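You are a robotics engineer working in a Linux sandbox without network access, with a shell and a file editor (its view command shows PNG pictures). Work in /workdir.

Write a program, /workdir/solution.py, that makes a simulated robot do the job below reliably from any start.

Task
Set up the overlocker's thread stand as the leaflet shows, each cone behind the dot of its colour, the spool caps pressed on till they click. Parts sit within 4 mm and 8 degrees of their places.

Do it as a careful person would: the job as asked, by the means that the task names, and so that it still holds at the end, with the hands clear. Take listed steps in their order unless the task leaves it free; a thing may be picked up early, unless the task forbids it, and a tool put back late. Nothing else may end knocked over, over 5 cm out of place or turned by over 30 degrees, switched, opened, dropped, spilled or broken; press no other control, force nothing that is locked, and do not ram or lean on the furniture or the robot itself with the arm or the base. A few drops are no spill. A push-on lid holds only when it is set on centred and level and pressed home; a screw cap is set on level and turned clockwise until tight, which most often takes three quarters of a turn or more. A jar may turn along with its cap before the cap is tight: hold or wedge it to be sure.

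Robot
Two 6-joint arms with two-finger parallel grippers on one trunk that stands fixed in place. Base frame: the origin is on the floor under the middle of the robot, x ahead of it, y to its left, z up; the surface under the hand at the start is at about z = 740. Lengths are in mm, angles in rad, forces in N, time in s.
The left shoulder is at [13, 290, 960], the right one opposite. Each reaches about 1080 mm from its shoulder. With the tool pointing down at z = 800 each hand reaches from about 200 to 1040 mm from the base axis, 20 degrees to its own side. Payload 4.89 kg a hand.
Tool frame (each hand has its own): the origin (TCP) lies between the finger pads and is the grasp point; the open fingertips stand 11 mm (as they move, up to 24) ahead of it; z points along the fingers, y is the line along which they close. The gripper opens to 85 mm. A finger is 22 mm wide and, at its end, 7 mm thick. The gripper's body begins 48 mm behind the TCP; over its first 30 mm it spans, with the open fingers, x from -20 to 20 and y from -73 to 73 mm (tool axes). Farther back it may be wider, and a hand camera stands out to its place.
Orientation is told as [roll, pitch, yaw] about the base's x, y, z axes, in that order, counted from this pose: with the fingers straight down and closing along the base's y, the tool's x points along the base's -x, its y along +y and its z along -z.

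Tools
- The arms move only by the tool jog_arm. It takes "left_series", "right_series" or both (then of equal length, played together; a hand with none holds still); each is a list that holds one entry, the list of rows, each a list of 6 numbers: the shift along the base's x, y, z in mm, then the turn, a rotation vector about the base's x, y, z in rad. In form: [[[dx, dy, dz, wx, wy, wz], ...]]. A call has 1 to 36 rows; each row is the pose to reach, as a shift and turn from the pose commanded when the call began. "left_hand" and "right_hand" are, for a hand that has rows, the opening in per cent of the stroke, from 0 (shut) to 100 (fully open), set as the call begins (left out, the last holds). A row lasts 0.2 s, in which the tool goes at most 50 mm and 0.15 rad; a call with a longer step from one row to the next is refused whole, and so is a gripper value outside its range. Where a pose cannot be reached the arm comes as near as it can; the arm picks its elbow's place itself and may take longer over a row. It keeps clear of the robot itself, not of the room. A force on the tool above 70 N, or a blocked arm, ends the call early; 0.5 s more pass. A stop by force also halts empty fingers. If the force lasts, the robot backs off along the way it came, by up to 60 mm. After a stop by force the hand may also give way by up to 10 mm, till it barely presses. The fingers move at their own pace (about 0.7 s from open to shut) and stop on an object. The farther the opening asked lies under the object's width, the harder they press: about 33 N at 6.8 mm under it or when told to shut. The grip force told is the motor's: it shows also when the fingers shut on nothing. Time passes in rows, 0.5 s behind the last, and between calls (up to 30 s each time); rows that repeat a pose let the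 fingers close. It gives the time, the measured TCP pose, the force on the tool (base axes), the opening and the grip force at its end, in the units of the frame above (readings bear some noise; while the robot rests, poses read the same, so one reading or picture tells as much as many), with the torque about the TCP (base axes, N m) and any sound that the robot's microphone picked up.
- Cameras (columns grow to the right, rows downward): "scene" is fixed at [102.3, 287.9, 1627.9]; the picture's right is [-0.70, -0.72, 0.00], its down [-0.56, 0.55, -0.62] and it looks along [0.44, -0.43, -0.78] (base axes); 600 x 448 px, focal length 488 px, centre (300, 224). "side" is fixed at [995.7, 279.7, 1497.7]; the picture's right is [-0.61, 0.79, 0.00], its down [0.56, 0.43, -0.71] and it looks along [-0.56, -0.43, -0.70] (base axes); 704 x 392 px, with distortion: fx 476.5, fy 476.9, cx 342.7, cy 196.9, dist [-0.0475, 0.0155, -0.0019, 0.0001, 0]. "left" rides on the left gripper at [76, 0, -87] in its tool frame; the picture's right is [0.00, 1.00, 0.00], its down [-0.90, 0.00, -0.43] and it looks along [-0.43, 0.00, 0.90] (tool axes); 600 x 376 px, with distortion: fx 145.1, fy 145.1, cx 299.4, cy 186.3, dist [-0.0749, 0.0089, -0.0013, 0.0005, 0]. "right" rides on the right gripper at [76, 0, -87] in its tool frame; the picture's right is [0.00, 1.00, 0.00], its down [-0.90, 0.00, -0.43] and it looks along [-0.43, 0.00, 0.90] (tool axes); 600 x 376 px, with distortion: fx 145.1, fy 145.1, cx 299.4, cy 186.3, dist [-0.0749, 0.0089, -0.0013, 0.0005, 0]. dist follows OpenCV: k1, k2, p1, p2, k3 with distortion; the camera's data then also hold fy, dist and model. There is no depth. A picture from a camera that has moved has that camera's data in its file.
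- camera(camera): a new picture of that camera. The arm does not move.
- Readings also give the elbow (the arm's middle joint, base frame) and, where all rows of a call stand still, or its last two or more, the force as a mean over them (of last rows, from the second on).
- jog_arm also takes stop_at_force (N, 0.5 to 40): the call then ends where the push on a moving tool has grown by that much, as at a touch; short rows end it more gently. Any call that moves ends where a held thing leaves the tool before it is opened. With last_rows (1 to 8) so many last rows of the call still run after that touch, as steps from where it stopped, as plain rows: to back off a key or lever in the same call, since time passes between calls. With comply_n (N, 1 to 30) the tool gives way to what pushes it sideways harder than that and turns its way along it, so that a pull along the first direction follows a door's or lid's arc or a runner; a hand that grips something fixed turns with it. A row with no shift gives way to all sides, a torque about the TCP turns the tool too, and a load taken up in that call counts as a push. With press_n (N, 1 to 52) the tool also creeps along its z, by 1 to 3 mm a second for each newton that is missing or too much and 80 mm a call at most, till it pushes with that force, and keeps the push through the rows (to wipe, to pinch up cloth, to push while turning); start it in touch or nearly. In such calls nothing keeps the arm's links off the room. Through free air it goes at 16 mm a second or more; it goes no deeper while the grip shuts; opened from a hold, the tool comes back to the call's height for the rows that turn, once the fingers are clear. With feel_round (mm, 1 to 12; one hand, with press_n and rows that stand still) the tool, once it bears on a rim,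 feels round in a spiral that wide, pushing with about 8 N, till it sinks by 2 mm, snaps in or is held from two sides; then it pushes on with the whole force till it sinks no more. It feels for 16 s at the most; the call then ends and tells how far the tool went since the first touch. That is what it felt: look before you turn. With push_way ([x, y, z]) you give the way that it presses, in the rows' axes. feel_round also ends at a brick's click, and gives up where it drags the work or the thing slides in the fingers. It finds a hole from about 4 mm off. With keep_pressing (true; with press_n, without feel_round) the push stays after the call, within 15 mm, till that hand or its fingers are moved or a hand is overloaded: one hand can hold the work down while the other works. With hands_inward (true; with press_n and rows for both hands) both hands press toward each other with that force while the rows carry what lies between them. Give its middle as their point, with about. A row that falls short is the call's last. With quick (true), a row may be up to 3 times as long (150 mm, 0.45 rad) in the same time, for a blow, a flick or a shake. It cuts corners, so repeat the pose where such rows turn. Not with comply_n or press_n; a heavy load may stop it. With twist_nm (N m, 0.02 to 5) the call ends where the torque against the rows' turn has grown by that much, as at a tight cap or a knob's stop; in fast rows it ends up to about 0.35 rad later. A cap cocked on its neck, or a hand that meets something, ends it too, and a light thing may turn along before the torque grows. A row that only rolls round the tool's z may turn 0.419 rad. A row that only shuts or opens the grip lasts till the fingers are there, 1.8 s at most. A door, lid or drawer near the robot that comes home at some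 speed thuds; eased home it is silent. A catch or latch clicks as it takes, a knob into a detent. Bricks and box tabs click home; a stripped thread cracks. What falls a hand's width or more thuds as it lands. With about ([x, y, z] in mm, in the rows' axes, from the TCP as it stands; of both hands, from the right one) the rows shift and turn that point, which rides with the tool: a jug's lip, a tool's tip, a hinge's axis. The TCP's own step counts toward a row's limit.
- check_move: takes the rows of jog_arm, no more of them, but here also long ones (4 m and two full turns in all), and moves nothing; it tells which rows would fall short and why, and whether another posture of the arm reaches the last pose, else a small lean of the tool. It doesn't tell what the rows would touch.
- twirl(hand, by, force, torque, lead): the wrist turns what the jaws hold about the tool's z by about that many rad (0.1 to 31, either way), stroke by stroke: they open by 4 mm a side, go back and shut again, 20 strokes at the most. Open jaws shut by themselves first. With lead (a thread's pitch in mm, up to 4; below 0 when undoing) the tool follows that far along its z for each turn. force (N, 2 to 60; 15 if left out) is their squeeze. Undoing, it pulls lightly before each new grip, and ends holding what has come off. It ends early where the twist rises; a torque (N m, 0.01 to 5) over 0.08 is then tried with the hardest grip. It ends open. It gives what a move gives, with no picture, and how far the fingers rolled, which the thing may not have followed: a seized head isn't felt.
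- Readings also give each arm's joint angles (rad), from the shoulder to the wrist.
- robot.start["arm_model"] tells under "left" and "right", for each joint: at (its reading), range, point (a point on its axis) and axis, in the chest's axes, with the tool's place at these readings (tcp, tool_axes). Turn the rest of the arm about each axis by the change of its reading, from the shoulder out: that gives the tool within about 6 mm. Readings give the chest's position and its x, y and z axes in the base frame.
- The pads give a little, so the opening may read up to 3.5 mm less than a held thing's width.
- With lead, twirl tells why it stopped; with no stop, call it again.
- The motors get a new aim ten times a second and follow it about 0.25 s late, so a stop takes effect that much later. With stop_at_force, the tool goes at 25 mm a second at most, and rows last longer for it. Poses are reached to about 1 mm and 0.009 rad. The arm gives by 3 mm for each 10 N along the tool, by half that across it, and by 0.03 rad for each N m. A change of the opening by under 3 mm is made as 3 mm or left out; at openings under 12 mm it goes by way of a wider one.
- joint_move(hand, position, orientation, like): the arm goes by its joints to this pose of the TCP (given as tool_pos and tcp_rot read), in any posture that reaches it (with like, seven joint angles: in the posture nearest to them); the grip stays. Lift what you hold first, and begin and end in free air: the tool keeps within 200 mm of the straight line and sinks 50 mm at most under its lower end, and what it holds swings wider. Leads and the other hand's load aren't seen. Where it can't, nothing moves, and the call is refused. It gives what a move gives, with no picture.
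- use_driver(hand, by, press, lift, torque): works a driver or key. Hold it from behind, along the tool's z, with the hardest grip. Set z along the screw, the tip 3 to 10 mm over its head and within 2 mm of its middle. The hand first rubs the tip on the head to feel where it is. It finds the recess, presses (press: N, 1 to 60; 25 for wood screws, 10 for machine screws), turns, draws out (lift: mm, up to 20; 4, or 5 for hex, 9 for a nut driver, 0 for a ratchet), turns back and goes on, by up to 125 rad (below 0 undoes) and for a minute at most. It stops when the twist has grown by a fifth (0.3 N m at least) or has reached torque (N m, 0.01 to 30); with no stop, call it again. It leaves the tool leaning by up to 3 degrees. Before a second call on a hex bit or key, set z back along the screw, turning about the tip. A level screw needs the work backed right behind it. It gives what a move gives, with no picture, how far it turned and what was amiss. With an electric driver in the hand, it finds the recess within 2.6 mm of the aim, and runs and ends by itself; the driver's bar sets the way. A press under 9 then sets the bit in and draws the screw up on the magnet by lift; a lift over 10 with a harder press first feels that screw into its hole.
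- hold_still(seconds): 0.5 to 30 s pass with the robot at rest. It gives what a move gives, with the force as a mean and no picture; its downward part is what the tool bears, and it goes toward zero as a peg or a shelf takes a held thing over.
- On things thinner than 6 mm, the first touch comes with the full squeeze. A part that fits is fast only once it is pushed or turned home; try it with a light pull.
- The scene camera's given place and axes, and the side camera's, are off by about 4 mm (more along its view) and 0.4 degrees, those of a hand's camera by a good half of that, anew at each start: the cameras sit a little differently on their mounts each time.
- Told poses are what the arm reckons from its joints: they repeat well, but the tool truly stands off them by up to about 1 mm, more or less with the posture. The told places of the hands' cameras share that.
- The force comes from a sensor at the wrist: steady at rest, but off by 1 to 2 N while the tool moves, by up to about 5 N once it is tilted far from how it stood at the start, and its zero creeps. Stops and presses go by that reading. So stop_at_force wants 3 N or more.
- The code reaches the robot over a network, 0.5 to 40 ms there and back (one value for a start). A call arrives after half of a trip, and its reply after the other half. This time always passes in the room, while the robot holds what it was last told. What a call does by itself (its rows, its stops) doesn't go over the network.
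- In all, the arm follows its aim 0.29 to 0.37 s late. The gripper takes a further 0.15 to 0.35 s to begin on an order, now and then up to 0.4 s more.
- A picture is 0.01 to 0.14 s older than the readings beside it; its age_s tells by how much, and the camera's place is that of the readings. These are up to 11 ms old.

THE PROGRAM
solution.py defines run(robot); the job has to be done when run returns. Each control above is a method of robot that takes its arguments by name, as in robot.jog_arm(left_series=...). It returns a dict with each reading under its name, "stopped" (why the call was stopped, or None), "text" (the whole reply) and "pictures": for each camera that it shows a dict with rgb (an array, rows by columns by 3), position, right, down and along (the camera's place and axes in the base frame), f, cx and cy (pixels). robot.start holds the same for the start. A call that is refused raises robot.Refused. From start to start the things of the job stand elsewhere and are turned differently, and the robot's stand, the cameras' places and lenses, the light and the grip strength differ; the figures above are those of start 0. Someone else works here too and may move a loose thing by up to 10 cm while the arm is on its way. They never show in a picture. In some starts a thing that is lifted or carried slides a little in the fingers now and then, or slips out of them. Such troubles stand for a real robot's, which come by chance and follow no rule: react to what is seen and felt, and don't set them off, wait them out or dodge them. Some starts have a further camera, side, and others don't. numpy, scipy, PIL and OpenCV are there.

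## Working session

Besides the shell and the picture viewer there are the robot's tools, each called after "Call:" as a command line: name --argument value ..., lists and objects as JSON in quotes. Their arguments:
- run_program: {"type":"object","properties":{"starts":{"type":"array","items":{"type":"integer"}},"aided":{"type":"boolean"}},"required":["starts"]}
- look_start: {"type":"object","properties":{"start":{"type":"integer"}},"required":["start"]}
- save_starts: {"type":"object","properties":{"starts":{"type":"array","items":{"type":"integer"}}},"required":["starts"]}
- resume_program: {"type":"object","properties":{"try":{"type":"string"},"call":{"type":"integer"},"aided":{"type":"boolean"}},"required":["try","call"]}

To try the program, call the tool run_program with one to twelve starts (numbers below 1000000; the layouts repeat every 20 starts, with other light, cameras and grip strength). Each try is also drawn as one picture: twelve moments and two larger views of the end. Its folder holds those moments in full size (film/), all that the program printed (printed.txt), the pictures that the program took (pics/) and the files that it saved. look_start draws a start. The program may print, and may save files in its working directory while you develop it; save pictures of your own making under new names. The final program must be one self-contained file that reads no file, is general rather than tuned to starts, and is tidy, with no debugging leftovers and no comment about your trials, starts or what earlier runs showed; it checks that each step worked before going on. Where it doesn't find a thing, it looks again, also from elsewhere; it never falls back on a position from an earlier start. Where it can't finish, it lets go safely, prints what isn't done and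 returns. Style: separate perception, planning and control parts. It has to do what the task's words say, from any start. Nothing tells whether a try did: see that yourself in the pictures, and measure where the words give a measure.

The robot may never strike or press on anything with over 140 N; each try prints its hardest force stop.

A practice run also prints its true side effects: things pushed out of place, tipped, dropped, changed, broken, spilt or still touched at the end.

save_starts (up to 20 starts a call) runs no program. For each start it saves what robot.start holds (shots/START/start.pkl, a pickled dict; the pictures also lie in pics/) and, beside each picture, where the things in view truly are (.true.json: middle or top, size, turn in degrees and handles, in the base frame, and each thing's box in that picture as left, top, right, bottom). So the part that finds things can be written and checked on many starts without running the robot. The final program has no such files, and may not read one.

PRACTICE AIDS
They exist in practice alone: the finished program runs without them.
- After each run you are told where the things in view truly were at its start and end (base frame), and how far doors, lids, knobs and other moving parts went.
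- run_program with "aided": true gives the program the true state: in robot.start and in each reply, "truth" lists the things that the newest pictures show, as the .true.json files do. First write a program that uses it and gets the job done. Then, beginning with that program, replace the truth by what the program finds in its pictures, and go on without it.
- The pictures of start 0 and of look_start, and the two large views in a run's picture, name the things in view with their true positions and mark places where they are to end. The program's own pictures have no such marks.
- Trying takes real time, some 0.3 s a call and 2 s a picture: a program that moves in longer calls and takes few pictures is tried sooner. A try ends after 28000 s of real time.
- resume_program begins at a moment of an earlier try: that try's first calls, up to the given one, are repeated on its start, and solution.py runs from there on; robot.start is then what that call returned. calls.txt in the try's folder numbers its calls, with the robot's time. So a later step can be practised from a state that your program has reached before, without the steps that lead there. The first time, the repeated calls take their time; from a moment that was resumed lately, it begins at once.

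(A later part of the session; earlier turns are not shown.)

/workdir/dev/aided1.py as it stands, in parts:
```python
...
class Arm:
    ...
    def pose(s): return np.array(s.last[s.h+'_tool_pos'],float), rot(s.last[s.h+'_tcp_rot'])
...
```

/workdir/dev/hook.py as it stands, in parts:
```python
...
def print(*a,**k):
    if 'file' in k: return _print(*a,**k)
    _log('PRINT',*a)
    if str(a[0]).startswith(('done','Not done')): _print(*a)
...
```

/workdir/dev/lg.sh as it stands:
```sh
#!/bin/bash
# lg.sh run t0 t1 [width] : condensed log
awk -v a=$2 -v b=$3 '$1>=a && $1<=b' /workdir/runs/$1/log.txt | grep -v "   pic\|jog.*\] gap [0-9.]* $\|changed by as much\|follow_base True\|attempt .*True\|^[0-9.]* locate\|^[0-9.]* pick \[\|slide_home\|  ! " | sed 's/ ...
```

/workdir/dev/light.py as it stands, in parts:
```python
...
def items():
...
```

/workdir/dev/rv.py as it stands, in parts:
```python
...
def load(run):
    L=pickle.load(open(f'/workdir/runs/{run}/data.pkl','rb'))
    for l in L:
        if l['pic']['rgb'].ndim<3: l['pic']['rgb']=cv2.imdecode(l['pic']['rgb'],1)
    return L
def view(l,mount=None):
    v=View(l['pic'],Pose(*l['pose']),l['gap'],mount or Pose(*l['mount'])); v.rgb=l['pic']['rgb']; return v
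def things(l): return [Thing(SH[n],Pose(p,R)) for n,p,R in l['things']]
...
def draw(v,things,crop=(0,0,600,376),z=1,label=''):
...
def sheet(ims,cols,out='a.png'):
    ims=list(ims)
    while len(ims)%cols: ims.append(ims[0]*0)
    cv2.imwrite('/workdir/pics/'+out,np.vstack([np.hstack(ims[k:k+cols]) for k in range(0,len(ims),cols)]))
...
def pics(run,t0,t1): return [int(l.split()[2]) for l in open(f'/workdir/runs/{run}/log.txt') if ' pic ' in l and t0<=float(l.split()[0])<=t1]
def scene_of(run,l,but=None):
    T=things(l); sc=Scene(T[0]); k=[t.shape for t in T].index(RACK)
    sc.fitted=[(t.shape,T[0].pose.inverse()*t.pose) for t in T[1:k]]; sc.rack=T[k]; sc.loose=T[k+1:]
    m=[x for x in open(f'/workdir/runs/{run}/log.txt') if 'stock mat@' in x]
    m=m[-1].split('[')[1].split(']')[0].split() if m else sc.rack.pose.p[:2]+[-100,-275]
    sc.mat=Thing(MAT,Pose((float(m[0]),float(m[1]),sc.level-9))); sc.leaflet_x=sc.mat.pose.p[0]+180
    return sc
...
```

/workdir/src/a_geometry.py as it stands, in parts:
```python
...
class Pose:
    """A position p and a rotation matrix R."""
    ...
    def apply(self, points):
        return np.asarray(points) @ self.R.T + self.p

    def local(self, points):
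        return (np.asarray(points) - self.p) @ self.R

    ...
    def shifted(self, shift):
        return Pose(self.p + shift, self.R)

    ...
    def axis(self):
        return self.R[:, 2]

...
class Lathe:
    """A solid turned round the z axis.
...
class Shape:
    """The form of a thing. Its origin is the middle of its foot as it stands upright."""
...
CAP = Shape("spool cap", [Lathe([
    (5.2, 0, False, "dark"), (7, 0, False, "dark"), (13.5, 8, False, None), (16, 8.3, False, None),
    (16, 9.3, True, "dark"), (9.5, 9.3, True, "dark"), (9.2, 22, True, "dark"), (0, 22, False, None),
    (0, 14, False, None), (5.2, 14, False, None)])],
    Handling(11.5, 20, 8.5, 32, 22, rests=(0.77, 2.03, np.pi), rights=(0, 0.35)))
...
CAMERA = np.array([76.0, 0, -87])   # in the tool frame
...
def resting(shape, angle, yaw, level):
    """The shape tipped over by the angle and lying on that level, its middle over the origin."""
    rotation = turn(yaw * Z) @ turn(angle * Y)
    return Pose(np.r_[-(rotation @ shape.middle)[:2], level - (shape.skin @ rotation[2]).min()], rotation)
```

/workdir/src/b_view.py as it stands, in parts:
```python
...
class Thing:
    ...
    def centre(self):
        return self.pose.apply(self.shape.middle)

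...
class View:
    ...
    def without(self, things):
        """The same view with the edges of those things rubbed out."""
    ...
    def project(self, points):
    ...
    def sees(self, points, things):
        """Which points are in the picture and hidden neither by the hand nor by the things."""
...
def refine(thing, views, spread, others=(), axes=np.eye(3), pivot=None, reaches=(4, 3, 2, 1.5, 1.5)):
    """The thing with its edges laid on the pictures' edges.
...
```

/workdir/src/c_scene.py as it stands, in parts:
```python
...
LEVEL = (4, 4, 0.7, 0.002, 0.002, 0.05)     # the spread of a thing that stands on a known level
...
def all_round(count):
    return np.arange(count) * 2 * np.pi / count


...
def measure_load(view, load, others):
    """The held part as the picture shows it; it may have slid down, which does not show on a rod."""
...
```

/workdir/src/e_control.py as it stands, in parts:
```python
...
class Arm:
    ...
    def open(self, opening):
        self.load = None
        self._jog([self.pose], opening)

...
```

```bash
cd /workdir && dev/lg.sh 016_start214 660 1460 200 | grep -v "^[0-9.]* check" | head -60; python - <<'E'
exec(open('dev/rv.py').read())
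ims=[]
for run,c3,t in (('016_start203',[576,-87,762.],(1586,1678)),('016_start214',[506,-71,762.],(686,730))):
    L=load(run)
    idx=pics(run,*t)
    n=0
    for i in idx:
        v=view(L[i])
        if np.linalg.norm(v.camera.p-c3)>230 or not v.sees(np.array([c3]),[])[0]: continue
        c=v.project(np.array([c3]))[0].astype(int)
        x0=int(np.clip(c[0]-40,0,520)); y0=int(np.clip(c[1]-40,0,296))
        ims.append(draw(v,[],(x0,y0,x0+80,y0+80),4,i)); n+=1
        if n==5: break
sheet(ims,5)
E
```

```text
660.6 measure [spool cap@[598.8 -305.3 760.1] ax[0 0 100] s0.69 (err [-1.2 -60.3 0.1] tilt 0)] -> True
663.0 measure [spool cap@[598.7 -305.3 760.2] ax[0 0 100] s0.67 (err [-1.3 -60.3 0.2] tilt 0)] -> True
665.8 PRINT FAULT spool cap row 19 of 25 [522.6, -71.0, 897.3]
672.4 PRINT spool cap at +32: the spool cap slipped out of the right hand
685.4 find_strays -> [spool cap@[506.5 -71.3 762.4] ax[-90 -4 -44] s0.46 (err [-93.5 173.7 2.4] tilt 0), spool cap@[375.5 -9. 786.4] ax[93 0 -37] s0.21 (err [-224.5 236. 26.4] tilt 0), spool cap@[375.
704.0 examine -> spool cap@[506.3 -71.1 761.9] ax[-92 -6 -39] s0.36 (err [-93.7 173.9 1.9] tilt 0)
710.1 measure [spool cap@[506.1 -71.3 761.7] ax[-92 -6 -38] s0.52 (err [-93.9 173.7 1.7] tilt 0)] -> True
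710.1 to_seat -> None
710.1 to_mat -> None
724.4 measure [spool cap@[506.3 -71.7 761. ] ax[-93 -4 -37] s0.45 (err [-93.7 173.3 1. ] tilt 0)] -> True
724.4 to_seat -> None
724.4 to_mat -> None
724.4 make_room [spool cap@[506.3 -71.7 761. ] ax[-93 -4 -37] s0.45 (err [-93.7 173.3 1. ] tilt 0)] -> None
724.4 attempt [spool cap at +32] -> False
737.0 measure [spool cap@[659. -265.4 759.9] ax[0 0 100] s0.69 (err [59. -20.4 -0.1] tilt 0)] -> True
737.0 to_seat -> Plan lean 0.00 above True w 20 give 3.5 spot None
739.7 measure [spool cap@[659. -265.4 760. ] ax[0 0 100] s0.68 (err [59. -20.4 0. ] tilt 0)] -> True
742.3 measure [spool cap@[658.6 -265.5 760.1] ax[0 0 100] s0.66 (err [58.6 -20.5 0.1] tilt 0)] -> True
750.6 measure_load [View, spool cap@[560.2 -27.8 881.9] ax[0 0 100] s0.00 (err [-39.8 217.2 121.9] tilt 0)] -> spool cap@[560.1 -27.8 882. ] ax[0 0 100] s0.50 (err [-39.9 217.2 122. ] tilt 0)
754.1 short 0.9 spool cap@[560.3 -27.7 849.1] ax[-1 0 100] s0.00 (err [-39.7 217.3 89.1] tilt 0)
760.7 measure [spool cap@[599.1 -245.1 759.9] ax[0 0 100] s0.75 (err [-0.9 -0.1 -0.1] tilt 0)] -> True
760.7 to_seat -> Plan lean 0.00 above True w 20 give 3.5 spot None
763.6 measure [spool cap@[598.9 -245. 760.2] ax[0 0 100] s0.72 (err [-1.1 0. 0.2] tilt 0)] -> True
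767.6 measure [spool cap@[598.9 -245.1 760. ] ax[0 0 100] s0.71 (err [-1.1 -0.1 -0. ] tilt 0)] -> True
775.2 measure_load [View, spool cap@[562.7 -92.3 881.9] ax[0 0 100] s0.00 (err [0.7 -0.3 -0.1] tilt 0)] -> spool cap@[562.6 -92.2 882. ] ax[0 0 100] s0.45 (err [0.6 -0.2 0. ] tilt 0)
782.2 short -0.1 spool cap@[563.5 -91.8 848.1] ax[0 0 100] s0.00 (err [0.5 -0.8 0.1] tilt 0)
787.9 measure [spool cap@[506.1 -71.7 761.3] ax[-92 -5 -38] s0.50 (err [-56.9 20.3 -86.7] tilt 0)] -> True
787.9 to_seat -> None
787.9 to_mat -> None
801.7 measure [spool cap@[506.5 -71.8 761. ] ax[-92 -5 -38] s0.51 (err [-56.5 20.2 -87. ] tilt 0)] -> True
801.7 to_seat -> None
801.7 to_mat -> None
805.2 measure [thread guide@[470.6 -44.8 759. ] ax[0 0 100] s0.81 (err [0.6 -0.7 -0. ] tilt 0)] -> True
805.2 landing -> [P[-21.7 23.4 20.3] z[0 0 -100] y[100 0 0], P[435.3 45.1 749.1] z[0 0 100] y[0 100 0]]
805.2 to_mat -> Plan lean 0.00 above False w 56 give 33.6 spot P[435.3 45.1 749.1] z[0 0 100] y[0 100 0]
809.1 measure [thread guide@[470.6 -45. 759.2] ax[0 0 100] s0.77 (err [0.6 -0.9 0.2] tilt 0)] -> True
811.7 measure [thread guide@[470.7 -45. 759.3] ax[0 0 100] s0.76 (err [0.7 -1. 0.3] tilt 0)] -> True
823.5 set_down [P[-21.7 23.4 20.3] z[0 0 -100] y[100 0 0], P[435.3 45.1 749.1] z[0 0 100] y[0 100 0], 70] -> None
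823.5 make_room [spool cap@[506.5 -71.8 761. ] ax[-92 -5 -38] s0.51 (err [-56.5 20.2 -87. ] tilt 0)] -> None
823.5 attempt [spool cap at -96] -> False
828.6 measure [spool cap@[505.9 -72. 760.9] ax[-93 -4 -37] s0.58 (err [-57.1 20. -87.1] tilt 0)] -> True
828.6 to_seat -> None
828.6 to_mat -> None
842.4 measure [spool cap@[505.1 -71.5 762.6] ax[-89 -6 -44] s0.54 (err [-57.9 20.5 -85.4] tilt 0)] -> True
842.4 to_seat -> None
842.4 to_mat -> None
846.6 measure [thread guide@[434.8 45.3 758.9] ax[0 0 100] s0.79 (err [-0.2 -0.7 -0.1] tilt 0)] -> True
846.6 landing -> [P[0. 0. 26.7] z[0 0 -100] y[100 0 0], P[435.5 105.1 749.1] z[0 0 100] y[0 100 0]]
846.6 to_mat -> Plan lean 0.00 above True w 22 give 3.5 spot P[435.5 105.1 749.1] z[0 0 100] y[0 100 0]
853.5 measure [thread guide@[435.3 45.3 759. ] ax[0 0 100] s0.77 (err [0.3 -0.6 0. ] tilt 0)] -> True
856.0 measure [thread guide@[435.6 45.3 759.2] ax[0 0 100] s0.77 (err [0.6 -0.6 0.2] tilt 0)] -> True
867.1 set_down [P[0. 0. 26.7] z[0 0 -100] y[100 0 0], P[435.5 105.1 749.1] z[0 0 100] y[0 100 0], 46] -> None
867.1 make_room [spool cap@[505.1 -71.5 762.6] ax[-89 -6 -44] s0.54 (err [-57.9 20.5 -85.4] tilt 0)] -> None
867.1 attempt [spool cap at -96] -> False
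875.0 measure [spool cap@[506.4 -70.9 762.5] ax[-89 -9 -44] s0.54 (err [-56.6 21.1 -85.5] tilt 0)] -> True
875.0 to_seat -> None
875.0 to_mat -> None
888.3 measure [spool cap@[505.3 -71.6 762.6] ax[-89 -7 -44] s0.53 (err [-57.7 20.4 -85.4] tilt 0)] -> True
888.3 to_seat -> None
888.3 to_mat -> None
```

View /workdir/pics/a.png

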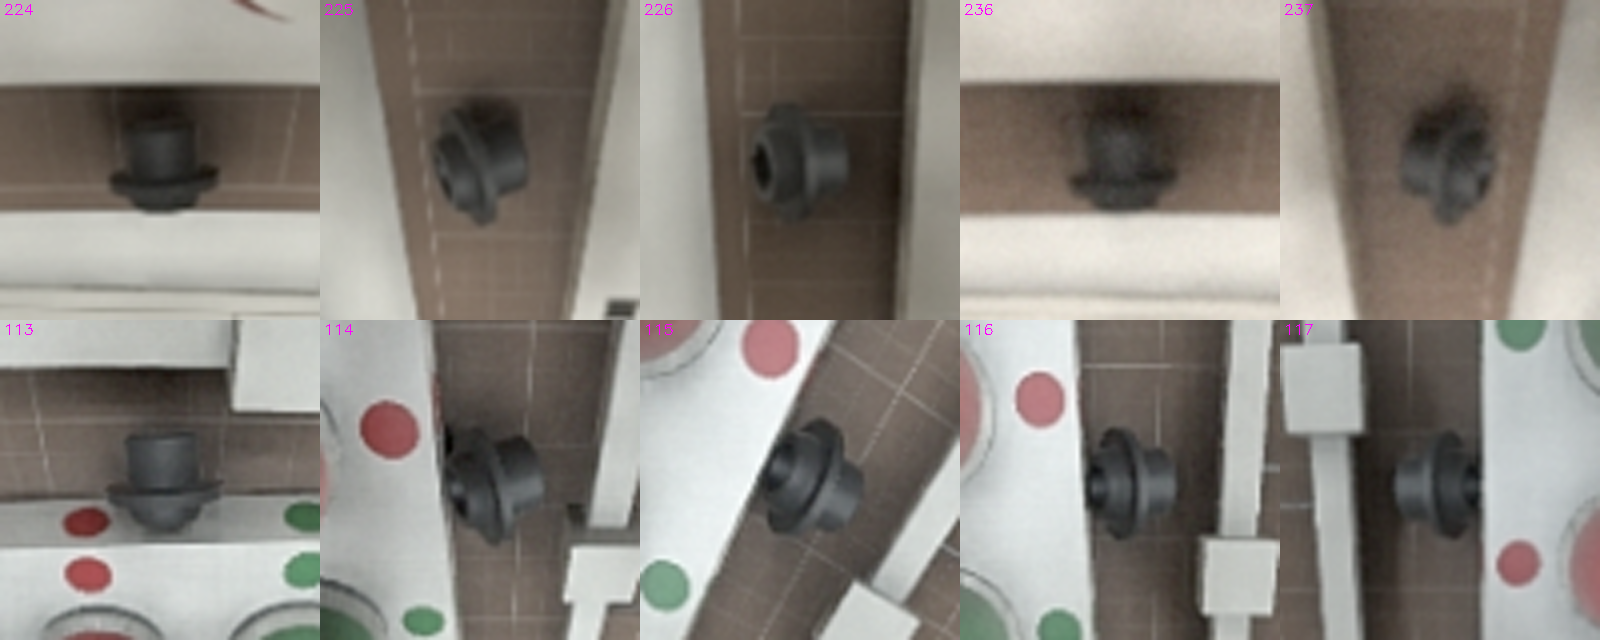

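```bash
cd /workdir && cat > dev/capfit.py <<'E'
exec(open('/workdir/dev/rv.py').read())
def cap(q,f):
    bore,r0,r7,z0,z1,k0,k1=q
    return Shape("spool cap",[Lathe([(bore,0,f[0],'dark'),(r0,0,f[1],'dark'),(r7,z0,f[2],'dark'),(16,z0,f[3],None),(16,z1,f[4],'dark'),(k0,z1,f[5],'dark'),(k1,22,f[6],'dark'),(0,22,False,None),(0,14,False,None),(5.2,14,False,None)])],CAP.handling)
sets=[('016_start207',[172,173,174],[643,-238,760.],0),('016_start205',[153,154,155],[437,-105,760.],np.pi),('012_start0',[99,100,102],[396,-250,760.],2.03),
 ('016_start203',[224,225,226],[575,-87,760.],2.03),('016_start214',[113,114,115],[506,-71,760.],2.03),('016_start206',None,[747.4,-249.5,760.],0)]
D=[]
for run,idx,c,ang in sets:
    L=load(run); idx=idx or pics(run,1302,1318.2)[-3:]
    vs=[view(L[i]) for i in idx]; sc=scene_of(run,L[idx[0]])
    others=[t for t in sc.things() if np.linalg.norm(t.centre-c)>15 and np.linalg.norm(t.centre-c)<200]
    vs=[v.without([sc.mat,*others]) for v in vs]
    S=cap((5.8,8.8,10.6,7,10,10,10),(0,0,0,0,1,0,1)); starts={}
    for a in (0,0.77,2.03,np.pi):
        starts[a]=max((refine(Thing(S,resting(S,a,yaw,sc.level).shifted([c[0],c[1],0])),vs,LEVEL,others,reaches=(5,3,2,1.5)) for yaw in all_round(12 if 0<a<3 else 1)),key=lambda t:t.score).pose
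    D.append((run,vs,others,ang,starts))
def ev(S,show=False):
    tot=0
    for run,vs,others,ang,starts in D:
        s={a:refine(Thing(S,p),vs,LEVEL,others,reaches=(2,1.5)).score for a,p in starts.items()}
        m=s[ang]-max(v for a,v in s.items() if a!=ang)
        tot+=min(s[ang],.6)+min(m,.2)
        if show: print('  ',run,'%.2f'%s[ang],'margin %.2f'%m)
    return tot
print('now',ev(CAP,True))
q=[5.8,8.8,10.6,7,10,10,10]; f=[True,False,False,False,True,False,True]
best=ev(cap(q,f),True); print(best)
for it in range(3):
    for i in range(7):
        g=list(f); g[i]=not g[i]; e=ev(cap(q,g))
        if e>best: best,f=e,g
    for i in range(7):
        for d in (-.5,.5):
            p=list(q); p[i]+=d; e=ev(cap(p,f))
            if e>best+.003: best,q=e,p
    print(best,q,f,flush=True)
ev(cap(q,f),True)
E
timeout 560 python dev/capfit.py
```

```text
   016_start207 0.66 margin -0.09
   016_start205 0.64 margin 0.13
   012_start0 0.29 margin 0.00
   016_start203 0.15 margin 0.00
   016_start214 0.09 margin -0.10
   016_start206 0.76 margin -0.08
now 2.203522874581422
   016_start207 0.66 margin 0.19
   016_start205 0.62 margin 0.13
   012_start0 0.26 margin -0.02
   016_start203 0.16 margin -0.00
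   016_start214 0.15 margin -0.08
   016_start206 0.72 margin 0.09
2.668681723426487
3.017195097192115 [5.8, 8.3, 10.1, 7, 9.5, 10, 9.5] [True, False, False, False, False, True, False]
3.102363374533672 [5.8, 7.800000000000001, 9.6, 7.5, 9.5, 10, 9.5] [True, False, False, False, False, True, True]
3.1532774167937405 [5.8, 7.300000000000001, 9.1, 7.5, 10.0, 10, 9.5] [True, False, False, False, False, True, True]
   016_start207 0.64 margin 0.21
   016_start205 0.69 margin 0.21
   012_start0 0.27 margin 0.04
   016_start203 0.19 margin 0.08
   016_start214 0.19 margin -0.00
   016_start206 0.71 margin 0.19
```

```bash
cd /workdir && python - <<'E'
s=open('dev/capfit.py').read()
s=s.replace("""starts[a]=max((refine(Thing(S,resting(S,a,yaw,sc.level).shifted([c[0],c[1],0])),vs,LEVEL,others,reaches=(5,3,2,1.5)) for yaw in all_round(12 if 0<a<3 else 1)),key=lambda t:t.score).pose""",
"""b=max((refine(Thing(S,resting(S,a,yaw,sc.level).shifted([c[0],c[1],0])),vs,(4,4,.7,.002,.002,.3),others,reaches=(6,5,3,2,1.5)) for yaw in all_round(24 if 0<a<3 else 1)),key=lambda t:t.score); starts[a]=b.pose
        if a==ang: print(run,fmt(b)); IM.extend(draw(v,[b],crop(v,b),4) for v in vs)""")
s=s.replace("D=[]","D=[];IM=[]\ndef crop(v,b):\n    c=v.project(b.centre[None])[0].astype(int); return (c[0]-30,c[1]-30,c[0]+30,c[1]+30)")
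s=s.replace("def ev(","sheet(IM,6)\nif len(sys.argv)>1: sys.exit()\ndef ev(")
open('dev/capfit.py','w').write(s)
E
python dev/capfit.py 1
```

```text
016_start207 spool cap@[ 642.9 -239.   760.9] ax[  0   0 100] s0.39
016_start205 spool cap@[ 437.  -103.7  761.6] ax[   0    0 -100] s0.73
012_start0 spool cap@[ 398.4 -248.3  762.4] ax[ 41 -79 -44] s0.76
016_start203 spool cap@[576.6 -86.5 766.3] ax[ 89  -5 -44] s0.68
016_start214 spool cap@[508.1 -74.5 761.5] ax[ -5  90 -44] s0.62
016_start206 spool cap@[ 745.8 -245.9  760.6] ax[  0   0 100] s0.20
```

View /workdir/pics/a.png

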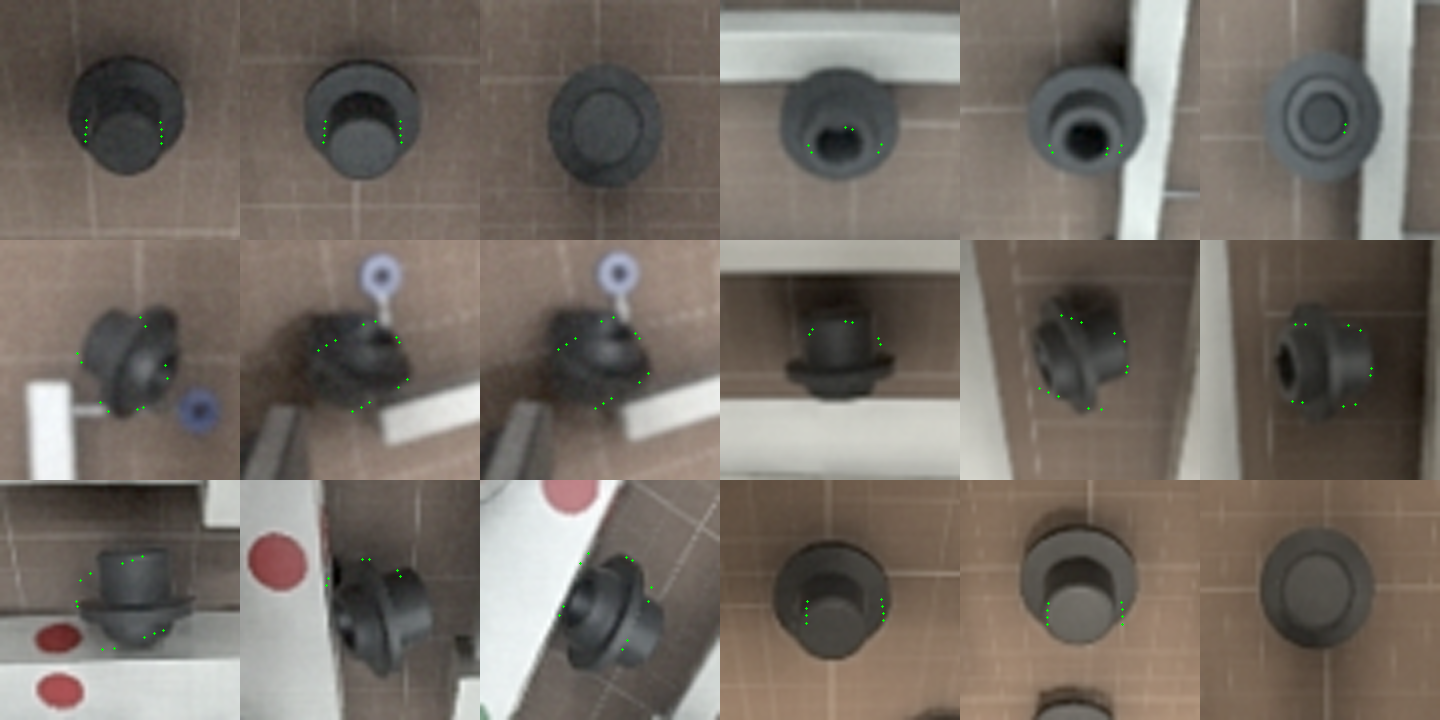

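```bash
cd /workdir && sed -i 's/(0,0,0,0,1,0,1))/(True,False,False,False,True,False,True))/' dev/capfit.py && timeout 570 python dev/capfit.py
```

```text
016_start207 spool cap@[ 642.8 -238.   760. ] ax[  0   0 100] s0.66
016_start205 spool cap@[ 436.9 -105.3  761. ] ax[   0    0 -100] s0.62
012_start0 spool cap@[ 395.6 -250.5  762.7] ax[ 78 -44 -44] s0.37
016_start203 spool cap@[577.8 -87.4 762.9] ax[-89  -8 -44] s0.46
016_start214 spool cap@[505.1 -71.2 762.8] ax[-89  -5 -44] s0.32
016_start206 spool cap@[ 747.3 -249.6  759.6] ax[  0   0 100] s0.71
   016_start207 0.66 margin -0.04
   016_start205 0.64 margin 0.13
   012_start0 0.51 margin 0.19
   016_start203 0.46 margin 0.18
   016_start214 0.35 margin 0.02
   016_start206 0.76 margin -0.05
now 3.55457153043913
   016_start207 0.66 margin 0.16
   016_start205 0.62 margin 0.12
   012_start0 0.37 margin 0.02
   016_start203 0.46 margin 0.18
   016_start214 0.32 margin 0.02
   016_start206 0.71 margin 0.14
3.6035580194740806
4.11583259997737 [6.3, 8.8, 10.6, 6.5, 9.5, 9.5, 10] [True, False, False, True, False, True, True]
4.259666442548066 [6.8, 8.3, 11.1, 6.0, 9.0, 9.0, 9.5] [True, False, False, True, False, True, False]
4.304937997885986 [6.3, 8.3, 11.6, 6.0, 9.0, 9.5, 9.0] [True, False, False, True, False, True, False]
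   016_start207 0.70 margin 0.27
   016_start205 0.69 margin 0.21
   012_start0 0.46 margin 0.22
   016_start203 0.42 margin 0.20
   016_start214 0.44 margin 0.19
   016_start206 0.78 margin 0.27
```

```bash
cd /workdir && cat > dev/capcmp.py <<'E'
exec(open('/workdir/dev/rv.py').read())
NEW=Shape("spool cap",[Lathe([(6.3,0,True,'dark'),(8.3,0,False,'dark'),(11.6,6,False,'dark'),(16,6,True,None),(16,9,False,'dark'),(9.5,9,True,'dark'),(9,22,False,'dark'),(0,22,False,None),(0,14,False,None),(5.2,14,False,None)])],CAP.handling)
NEW2=Shape("spool cap",[Lathe([(6.3,0,True,'dark'),(8.3,0,False,'dark'),(11.6,6.5,False,'dark'),(16,6.5,True,None),(16,9.5,False,'dark'),(9.5,9.5,True,'dark'),(9.2,22,True,'dark'),(0,22,False,None),(0,14,False,None),(5.2,14,False,None)])],CAP.handling)
R=collections.defaultdict(list)
for d in sorted(glob.glob('/workdir/runs/01[456]_*')):
    run=os.path.basename(d); L=load(run)
    for l in L:
        T=things(l)
        for t in T:
            if t.shape is not CAP or t.pose.axis[2]<.99: continue
            tool=Pose(*l['pose']); held=np.linalg.norm(tool.local(t.centre))<25 and l['gap']<25
            if not held and (t.centre[2]>765 or np.linalg.norm((t.centre-tool.p)[:2])>90 or tool.p[2]>900): continue
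            v=view(l); others=[o for o in T if o is not t]
            res=[]
            for S in (CAP,NEW,NEW2):
                x=Thing(S,t.pose)
                r=measure_load(v,x,others) if held else refine(x,[v],(1.5,1.5,.7,.02,.02,.05),others)
                res.append(r)
            kind='held' if held else 'near' if tool.p[2]<800 else 'far'
            R[kind].append([[*tool.R.T@(r.centre-t.centre),r.score] for r in res])
np.set_printoptions(precision=2)
for k,a in R.items():
    a=np.array(a); print(k,len(a))
    for i,n in enumerate(('old','new','new2')): print('  ',n,'mean',a[:,i].mean(0),'sd',a[:,i].std(0),'min score %.2f'%a[:,i,3].min(),'p10 %.2f'%np.percentile(a[:,i,3],10),'max dev',np.abs(a[:,i,:3]).max(0))
E
python dev/capcmp.py
```

```text
far 425
   old mean [-0.3  -0.59  0.01  0.62] sd [0.71 0.94 0.25 0.19] min score 0.00 p10 0.46 max dev [2.94 3.02 2.11]
   new mean [-0.27 -0.63 -0.04  0.62] sd [0.63 0.94 0.22 0.21] min score 0.00 p10 0.27 max dev [2.88 3.46 1.87]
   new2 mean [-0.18 -0.62 -0.03  0.62] sd [0.64 0.93 0.22 0.21] min score 0.00 p10 0.32 max dev [2.86 3.35 1.97]
near 143
   old mean [-0.3  -0.25 -0.04  0.55] sd [0.78 0.77 0.22 0.26] min score 0.00 p10 0.00 max dev [3.04 2.94 0.74]
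   new mean [-0.39 -0.26 -0.03  0.56] sd [0.52 0.74 0.2  0.28] min score 0.00 p10 0.00 max dev [2.32 2.91 0.6 ]
   new2 mean [-0.2  -0.25  0.03  0.54] sd [0.59 0.73 0.22 0.27] min score 0.00 p10 0.00 max dev [2.63 2.89 0.72]
held 40
   old mean [ 0.01  0.   -0.18  0.48] sd [0.04 0.02 0.67 0.11] min score 0.00 p10 0.37 max dev [0.1  0.05 1.6 ]
   new mean [-0.03  0.   -0.56  0.47] sd [0.05 0.02 0.51 0.13] min score 0.00 p10 0.37 max dev [0.17 0.05 1.77]
   new2 mean [-0.03  0.   -0.21  0.4 ] sd [0.05 0.02 0.53 0.15] min score 0.00 p10 0.27 max dev [0.16 0.04 1.56]
```

```bash
cd /workdir && python - <<'E'
s=open('dev/capcmp.py').read()
s=s.replace("if not held and (t.centre[2]>765 or np.linalg.norm((t.centre-tool.p)[:2])>90 or tool.p[2]>900): continue","if not held and (t.centre[2]>765 or min(np.linalg.norm((t.centre-tool.p)[:2]),np.linalg.norm((t.centre-tool.apply(CAMERA))[:2]))>12 or tool.p[2]>900): continue")
s=s.replace("kind='held' if held else 'near' if tool.p[2]<800 else 'far'","kind='held' if held else 'near' if tool.p[2]<800 else 'hover' if np.linalg.norm((t.centre-tool.p)[:2])<12 else 'far'\n            if res[1].score<.4: print(run,l['tag'],kind,[round(r.score,2) for r in res])")
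open('dev/capcmp.py','w').write(s)
E
python dev/capcmp.py
```

```text
014_start25 216 held [0.42, 0.36, 0.36]
014_start26 42 hover [0.03, 0.01, 0.0]
014_start26 161 held [0.33, 0.37, 0.0]
014_start26 165 far [0.17, 0.13, 0.15]
014_start26 177 held [0.0, 0.0, 0.0]
014_start3 209 held [0.32, 0.0, 0.0]
016_start203 245 held [0.37, 0.38, 0.0]
016_start203 249 held [0.43, 0.4, 0.33]
016_start205 128 far [0.01, 0.01, 0.01]
016_start206 208 held [0.37, 0.34, 0.3]
hover 61
   old mean [-0.26 -0.16 -0.12  0.65] sd [0.49 0.43 0.08 0.09] min score 0.03 p10 0.60 max dev [1.8  1.58 0.29]
   new mean [-0.45 -0.14 -0.12  0.66] sd [0.43 0.44 0.09 0.1 ] min score 0.01 p10 0.61 max dev [1.52 1.59 0.29]
   new2 mean [-0.39 -0.12 -0.08  0.67] sd [0.44 0.44 0.11 0.1 ] min score 0.00 p10 0.62 max dev [1.56 1.51 0.46]
far 56
   old mean [ 0.08 -0.4   0.03  0.65] sd [0.43 0.76 0.05 0.13] min score 0.01 p10 0.57 max dev [1.35 2.66 0.17]
   new mean [ 0.08 -0.61 -0.04  0.7 ] sd [0.54 0.96 0.08 0.13] min score 0.01 p10 0.64 max dev [2.78 3.46 0.2 ]
   new2 mean [ 0.11 -0.6  -0.04  0.69] sd [0.55 0.94 0.08 0.13] min score 0.01 p10 0.62 max dev [2.85 3.35 0.23]
near 53
   old mean [ 0.28 -0.   -0.05  0.61] sd [0.28 0.26 0.14 0.05] min score 0.51 p10 0.55 max dev [0.84 0.78 0.3 ]
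   new mean [-0.4  -0.04  0.07  0.63] sd [0.34 0.24 0.14 0.05] min score 0.53 p10 0.56 max dev [1.43 0.57 0.37]
   new2 mean [-0.17 -0.04  0.14  0.58] sd [0.34 0.24 0.14 0.05] min score 0.49 p10 0.52 max dev [1.24 0.66 0.43]
held 40
   old mean [ 0.01  0.   -0.18  0.48] sd [0.04 0.02 0.67 0.11] min score 0.00 p10 0.37 max dev [0.1  0.05 1.6 ]
   new mean [-0.03  0.   -0.56  0.47] sd [0.05 0.02 0.51 0.13] min score 0.00 p10 0.37 max dev [0.17 0.05 1.77]
   new2 mean [-0.03  0.   -0.21  0.4 ] sd [0.05 0.02 0.53 0.15] min score 0.00 p10 0.27 max dev [0.16 0.04 1.56]
```

```bash
cd /workdir && sed -i 's/(9.2,22,True,/(9.2,22,False,/' dev/capcmp.py && python dev/capcmp.py | grep -v "^01" & cd /workdir && python - <<'E'
s=open('dev/capfit.py').read()
s=s[:s.index("print('now'")]+"ev(cap([6.3,8.3,11.6,6.5,9.5,9.5,9.2],[True,False,False,True,False,True,False]),True)\n"
open('/tmp/cf.py','w').write(s)
E
python /tmp/cf.py | tail -6; wait
```

```text
   016_start207 0.71 margin 0.26
   016_start205 0.68 margin 0.20
   012_start0 0.44 margin 0.21
   016_start203 0.42 margin 0.20
   016_start214 0.42 margin 0.17
   016_start206 0.78 margin 0.25
hover 61
   old mean [-0.26 -0.16 -0.12  0.65] sd [0.49 0.43 0.08 0.09] min score 0.03 p10 0.60 max dev [1.8  1.58 0.29]
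   new mean [-0.45 -0.14 -0.12  0.66] sd [0.43 0.44 0.09 0.1 ] min score 0.01 p10 0.61 max dev [1.52 1.59 0.29]
   new2 mean [-0.28 -0.14 -0.09  0.66] sd [0.42 0.44 0.08 0.1 ] min score 0.02 p10 0.61 max dev [1.33 1.59 0.26]
far 56
   old mean [ 0.08 -0.4   0.03  0.65] sd [0.43 0.76 0.05 0.13] min score 0.01 p10 0.57 max dev [1.35 2.66 0.17]
   new mean [ 0.08 -0.61 -0.04  0.7 ] sd [0.54 0.96 0.08 0.13] min score 0.01 p10 0.64 max dev [2.78 3.46 0.2 ]
   new2 mean [ 0.11 -0.6  -0.04  0.69] sd [0.55 0.94 0.08 0.13] min score 0.01 p10 0.62 max dev [2.85 3.35 0.23]
near 53
   old mean [ 0.28 -0.   -0.05  0.61] sd [0.28 0.26 0.14 0.05] min score 0.51 p10 0.55 max dev [0.84 0.78 0.3 ]
   new mean [-0.4  -0.04  0.07  0.63] sd [0.34 0.24 0.14 0.05] min score 0.53 p10 0.56 max dev [1.43 0.57 0.37]
   new2 mean [-0.18 -0.05  0.14  0.63] sd [0.34 0.24 0.14 0.05] min score 0.53 p10 0.57 max dev [1.2  0.63 0.43]
held 40
   old mean [ 0.01  0.   -0.18  0.48] sd [0.04 0.02 0.67 0.11] min score 0.00 p10 0.37 max dev [0.1  0.05 1.6 ]
   new mean [-0.03  0.   -0.56  0.47] sd [0.05 0.02 0.51 0.13] min score 0.00 p10 0.37 max dev [0.17 0.05 1.77]
   new2 mean [-0.03  0.   -0.21  0.48] sd [0.05 0.02 0.51 0.13] min score 0.00 p10 0.36 max dev [0.14 0.04 1.51]
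```

```bash
cd /workdir && dev/lg.sh 016_start203 200 480 200 | grep -v "^[0-9.]* check" | head -70
```

```text
202.4 PRINT FAULT spindle row 4 of 28 [523.7, 248.1, 877.9]
206.1 PRINT spindle at -32: the spindle slipped out of the left hand
218.8 find_pushed -> P[543.6 233.9 749.4] z[0 0 100] y[0 100 0]
218.8 find_strays -> [spindle@[541.8 248.7 770.3] ax[100 0 0] s0.45 (err [-3.2 -0.3 0.3] tilt 90), spindle@[512.4 245.8 754.2] ax[100 -7 0] s0.32 (err [-32.6 -3.2 -15.8] tilt 90), spindle@[519. 246.9 
238.4 examine -> spindle@[541.3 248.8 770.8] ax[100 -1 0] s0.44 (err [-3.7 -0.2 0.8] tilt 90)
241.6 measure [spindle@[542.7 249.1 768.5] ax[99 2 15] s0.48 (err [-2.3 0.1 -1.5] tilt 90)] -> True
241.6 to_seat -> None
241.6 landing -> [P[-22.3 0. 79.5] z[83 0 -56] y[0 -100 0], P[380.1 275.5 754.6] z[71 71 0] y[-71 71 0]]
241.6 to_mat -> Plan lean -0.98 above True w 10 give 3.5 spot P[380.1 275.5 754.6] z[71 71 0] y[-71 71 0]
248.8 measure [spindle@[544.3 248.5 764.2] ax[96 1 28] s0.29 (err [-1.7 -0.5 -5.8] tilt 90)] -> True
250.0 jog l 4 [571.4, 244.3, 834.1] [-0.278, -0.285, -2.979] F [0.6, -0.2, 0.3] gap 28.4 ['stopped in row 3 (left hand): the held thing left the tool; the commanded pose is now the measured one']
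250.0 PRINT spindle at -32: the left arm was stopped: stopped in row 3 (left hand): the held thing left the tool; the commanded pose is now the measured one
257.7 measure [spindle@[545.9 249.4 754.3] ax[100 1 0] s0.37 (err [-0.1 0.4 -15.7] tilt 90)] -> True
257.7 to_seat -> None
257.7 landing -> [P[-20. 0.1 86. ] z[100 0 0] y[0 100 1], P[448. 343.4 754.6] z[-71 -71 0] y[71 -71 0]]
257.7 to_mat -> Plan lean 0.00 above False w 10 give 6.0 spot P[448. 343.4 754.6] z[-71 -71 0] y[71 -71 0]
262.8 measure [spindle@[544.9 249.7 754.5] ax[100 1 0] s0.32 (err [-1.1 0.7 -15.5] tilt 90)] -> True
266.9 measure [spindle@[544.6 249.9 754.3] ax[100 1 0] s0.34 (err [-1.4 0.9 -15.7] tilt 90)] -> True
283.1 set_down [P[-20. 0.1 86. ] z[100 0 0] y[0 100 1], P[448. 343.4 754.6] z[-71 -71 0] y[71 -71 0], 24] -> None
283.1 attempt [spindle at -32] -> False
287.3 measure [spindle@[413.1 308.5 754.3] ax[-72 -70 0] s0.53 (err [0.1 0.5 0.3] tilt 90)] -> True
287.3 to_seat -> Plan lean 0.98 above True w 10 give 3.5 spot None
291.5 measure [spindle@[412.6 308.8 754.3] ax[-73 -68 0] s0.50 (err [-0.4 0.8 0.3] tilt 90)] -> True
295.4 measure [spindle@[412.4 308.7 754.1] ax[-74 -68 0] s0.47 (err [-0.6 0.7 0.1] tilt 90)] -> True
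305.8 measure_load [View, spindle@[487.1 -72.7 842. ] ax[0 0 100] s0.00 (err [0.1 0.3 -0. ] tilt 0)] -> spindle@[487.3 -73.2 841.6] ax[0 2 100] s0.53 (err [0.3 -0.2 -0.4] tilt 0)
309.7 short -1.2 spindle@[486.6 -73.4 802.6] ax[-1 0 100] s0.00 (err [-0.4 -0.4 -0.4] tilt 1)
316.9 measure [spindle@[545.2 234.7 797.4] ax[0 0 100] s0.47 (err [-7.8 -2.3 0.4] tilt 11)] -> True
316.9 to_seat -> Plan lean 0.00 above True w 10 give 3.5 spot None
319.6 measure [spindle@[545.1 234.4 797.5] ax[0 0 100] s0.37 (err [-7.9 -2.6 0.5] tilt 11)] -> True
321.6 PRINT spindle at +32: the fingers met something over the spindle
327.5 measure [spindle@[544.2 189.3 797.4] ax[0 0 100] s0.91 (err [-0.8 -0.7 0.4] tilt 0)] -> True
327.5 to_seat -> Plan lean 0.00 above True w 10 give 3.5 spot None
330.4 measure [spindle@[544.2 189.4 797.3] ax[0 0 100] s0.71 (err [-0.8 -0.6 0.3] tilt 0)] -> True
333.6 measure [spindle@[544.1 189.8 796.7] ax[0 0 100] s0.66 (err [-0.9 -0.2 -0.3] tilt 0)] -> True
336.7 PRINT FAULT spindle row 8 of 20 [452.4, 121.3, 879.1]
341.2 PRINT spindle at +32: the spindle slipped out of the left hand
354.1 find_pushed -> P[543.5 234.5 749.5] z[0 0 100] y[0 100 0]
354.1 find_strays -> [spindle@[399.9 131.1 754.6] ax[-96 27 0] s0.58 (err [0.9 0.1 0.6] tilt 90), spindle@[394.3 134.6 740.2] ax[-96 28 5] s0.34 (err [-4.7 3.6 -13.8] tilt 90), spindle@[391.5 130.5 77
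372.9 examine -> spindle@[400.3 131. 754.7] ax[-96 26 0] s0.49 (err [1.3 -0. 0.7] tilt 90)
376.3 measure [spindle@[400.4 132. 754.3] ax[-96 29 0] s0.34 (err [1.4 1. 0.3] tilt 90)] -> True
376.3 to_seat -> None
376.3 to_mat -> None
391.8 measure [spindle@[401.6 132.9 754.3] ax[-95 30 0] s0.34 (err [2.6 1.9 0.3] tilt 90)] -> True
391.8 to_seat -> None
391.8 to_mat -> None
395.4 measure [yellow cone@[344.6 170.9 781.7] ax[0 0 100] s0.94 (err [-0.4 -0.1 -0.3] tilt 0)] -> True
395.4 landing -> [P[0. 0. 56.2] z[0 0 -100] y[100 0 0], P[374.1 309.4 749.6] z[0 0 100] y[0 -100 0]]
395.4 to_mat -> Plan lean 0.00 above True w 40 give 3.5 spot P[374.1 309.4 749.6] z[0 0 100] y[0 -100 0]
398.5 measure [yellow cone@[344.6 170.9 781.7] ax[0 0 100] s0.88 (err [-0.4 -0.1 -0.3] tilt 0)] -> True
401.3 measure [yellow cone@[344.7 170.9 781.9] ax[0 0 100] s0.82 (err [-0.3 -0.1 -0.1] tilt 0)] -> True
404.8 PRINT FAULT yellow cone row 5 of 16 [351.7, 201.7, 881.7]
408.6 PRINT spindle at +32: the yellow cone slipped out of the right hand
421.0 find_pushed -> P[544.3 234.9 748.7] z[0 0 100] y[1 100 0]
421.0 find_strays -> [spindle@[399.6 133.6 769.9] ax[-90 21 -39] s0.17 (err [0.6 2.6 15.9] tilt 90)]
441.5 find_pushed -> P[545.1 235.3 748.8] z[0 0 100] y[0 100 0]
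441.5 find_strays -> [spindle@[287.4 -362.8 745.6] ax[0 100 0] s0.26 (err [-199.6 -226.8 -57.4] tilt 0), spindle@[250.6 -284.8 788.6] ax[0 0 100] s0.22 (err [-236.4 -148.8 -14.4] tilt 0)]
466.9 examine -> spindle@[288.5 -364.6 747. ] ax[-1 100 0] s0.30 (err [-198.5 -228.6 -56. ] tilt 0)
470.2 measure [spindle@[289. -364.5 745.6] ax[0 100 0] s0.52 (err [-198. -228.5 -57.4] tilt 0)] -> True
470.2 to_seat -> None
470.2 to_mat -> None
```

```bash
cd /workdir && dev/lg.sh 016_start203 700 1000 180 | grep -v "^[0-9.]* check" | awk '!/ short /||(++n%6==1)' | head -60
```

```text
702.8 examine -> spindle@[245.4 -314.3 788.9] ax[0 0 100] s0.03 (err [-241.6 -178.3 -14.1] tilt 0)
702.8 PRINT spindle at +32: no spindle was found
716.7 measure [spindle@[400.4 132. 754.3] ax[-95 30 0] s0.35 (err [1.4 1. 0.3] tilt 90)] -> True
716.7 to_seat -> None
716.7 landing -> [P[-20. -0.2 86. ] z[100 0 0] y[0 -100 4], P[394.1 241.4 754.6] z[0 100 0] y[-100 0 0]]
716.7 to_mat -> Plan lean 0.00 above False w 10 give 6.0 spot P[394.1 241.4 754.6] z[0 100 0] y[-100 0 0]
721.3 measure [spindle@[399.6 132. 754.2] ax[-97 26 0] s0.44 (err [0.6 1. 0.2] tilt 90)] -> True
725.2 measure [spindle@[400.2 131.9 754.3] ax[-97 26 0] s0.44 (err [1.2 0.9 0.3] tilt 90)] -> True
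738.3 set_down [P[-20. -0.2 86. ] z[100 0 0] y[0 -100 4], P[394.1 241.4 754.6] z[0 100 0] y[-100 0 0], 24] -> None
738.3 attempt [spindle at +32] -> False
742.5 measure [spindle@[395.7 287. 754.3] ax[-1 100 0] s0.42 (err [-3.3 -3. 0.3] tilt 90)] -> True
742.5 to_seat -> Plan lean -0.79 above True w 10 give 3.5 spot None
745.7 measure [spindle@[396.2 287. 754.3] ax[0 100 0] s0.38 (err [-2.8 -3. 0.3] tilt 90)] -> True
748.1 measure [spindle@[396.5 287.1 754.1] ax[0 100 0] s0.32 (err [-2.5 -2.9 0.1] tilt 90)] -> True
760.1 measure_load [View, spindle@[486.2 -8.3 840.6] ax[0 0 100] s0.00 (err [-0.8 1.7 -2.4] tilt 3)] -> spindle@[485.5 -8.2 840. ] ax[2 0 100] s0.30 (err [-1.5 1.8 -3. ] tilt 3)
766.2 short 14.3 spindle@[486.3 -9.8 817.7] ax[0 0 100] s0.00 (err [-0.7 1.2 -3.3] tilt 3)
769.6 measure_load [View, spindle@[486.3 -8.6 841.9] ax[-2 0 100] s0.00 (err [0.3 1.4 -2.1] tilt 3)] -> spindle@[486.3 -8.6 841.9] ax[-2 0 100] s0.00 (err [0.3 1.4 -2.1] tilt 3)
802.2 short 14.8 spindle@[487. -10.5 818.3] ax[-1 1 100] s0.00 (err [1. 0.5 -2.7] tilt 4)
812.7 measure_load [View, spindle@[486.1 -8.5 841.6] ax[0 0 100] s0.00 (err [1.1 0.5 -2.4] tilt 5)] -> spindle@[485.9 -8.6 842.2] ax[1 0 100] s0.51 (err [0.9 0.4 -1.8] tilt 5)
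841.2 short 15.0 spindle@[483.7 -7.1 818.5] ax[-1 -1 100] s0.00 (err [2.7 -0.1 -2.5] tilt 7)
858.4 measure_load [View, spindle@[486.6 -8.7 840.4] ax[-1 0 100] s0.00 (err [3.6 0.3 -3.6] tilt 9)] -> spindle@[486.6 -8.7 840.4] ax[-1 0 100] s0.00 (err [3.6 0.3 -3.6] tilt 9)
874.4 short 13.5 spindle@[491. -8. 817.1] ax[-1 0 100] s0.00 (err [4. 0. -3.9] tilt 12)
905.6 short 11.2 spindle@[493.1 -8.2 814.8] ax[0 0 100] s0.00 (err [7.1 -0.2 -4.2] tilt 20)
907.7 landing -> [P[-20.9 0. 81.7] z[71 0 -71] y[0 -100 0], P[394.1 241.4 754.6] z[0 100 0] y[-100 0 0]]
920.7 set_down [P[-20.9 0. 81.7] z[71 0 -71] y[0 -100 0], P[394.1 241.4 754.6] z[0 100 0] y[-100 0 0], 27] -> None
920.7 PRINT spindle at +32: the spindle does not go into its seat
927.0 measure [spindle@[393.6 288.8 754.3] ax[0 100 0] s0.63 (err [-0.4 -2.2 0.3] tilt 90)] -> True
927.0 to_seat -> Plan lean -0.79 above True w 10 give 3.5 spot None
930.1 measure [spindle@[393.7 288.7 754.4] ax[0 100 0] s0.44 (err [-0.3 -2.3 0.4] tilt 90)] -> True
932.7 measure [spindle@[393.7 288.6 754.8] ax[1 100 0] s0.37 (err [-0.3 -2.4 0.8] tilt 90)] -> True
944.6 measure_load [View, spindle@[485.8 -8.3 841.4] ax[0 0 100] s0.00 (err [-0.2 -0.3 -2.6] tilt 0)] -> spindle@[485.8 -8.3 841.4] ax[0 0 100] s0.00 (err [-0.2 -0.3 -2.6] tilt 0)
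959.9 measure [spindle@[545.4 235.5 796.5] ax[0 0 100] s0.26 (err [-7.6 -3.5 -0.5] tilt 12)] -> True
959.9 to_seat -> Plan lean 0.00 above True w 10 give 3.5 spot None
962.6 measure [spindle@[545.4 235.5 796.5] ax[0 0 100] s0.26 (err [-7.6 -3.5 -0.5] tilt 12)] -> False
962.6 PRINT spindle at +96: the spindle has moved
967.8 measure [spindle@[545.5 236. 796.5] ax[0 0 100] s0.22 (err [-7.5 -3. -0.5] tilt 12)] -> False
967.8 PRINT spindle at +96: the spindle is no longer there
981.1 find_pushed -> P[544.4 234.7 748.9] z[0 0 100] y[0 100 0]
981.1 find_strays -> [spindle@[372.1 211. 777.8] ax[-95 32 6] s0.28 (err [-180.9 -28. -19.2] tilt 12), spindle@[368.8 209.9 754.3] ax[-94 33 0] s0.25 (err [-184.2 -29.1 -42.7] tilt
```

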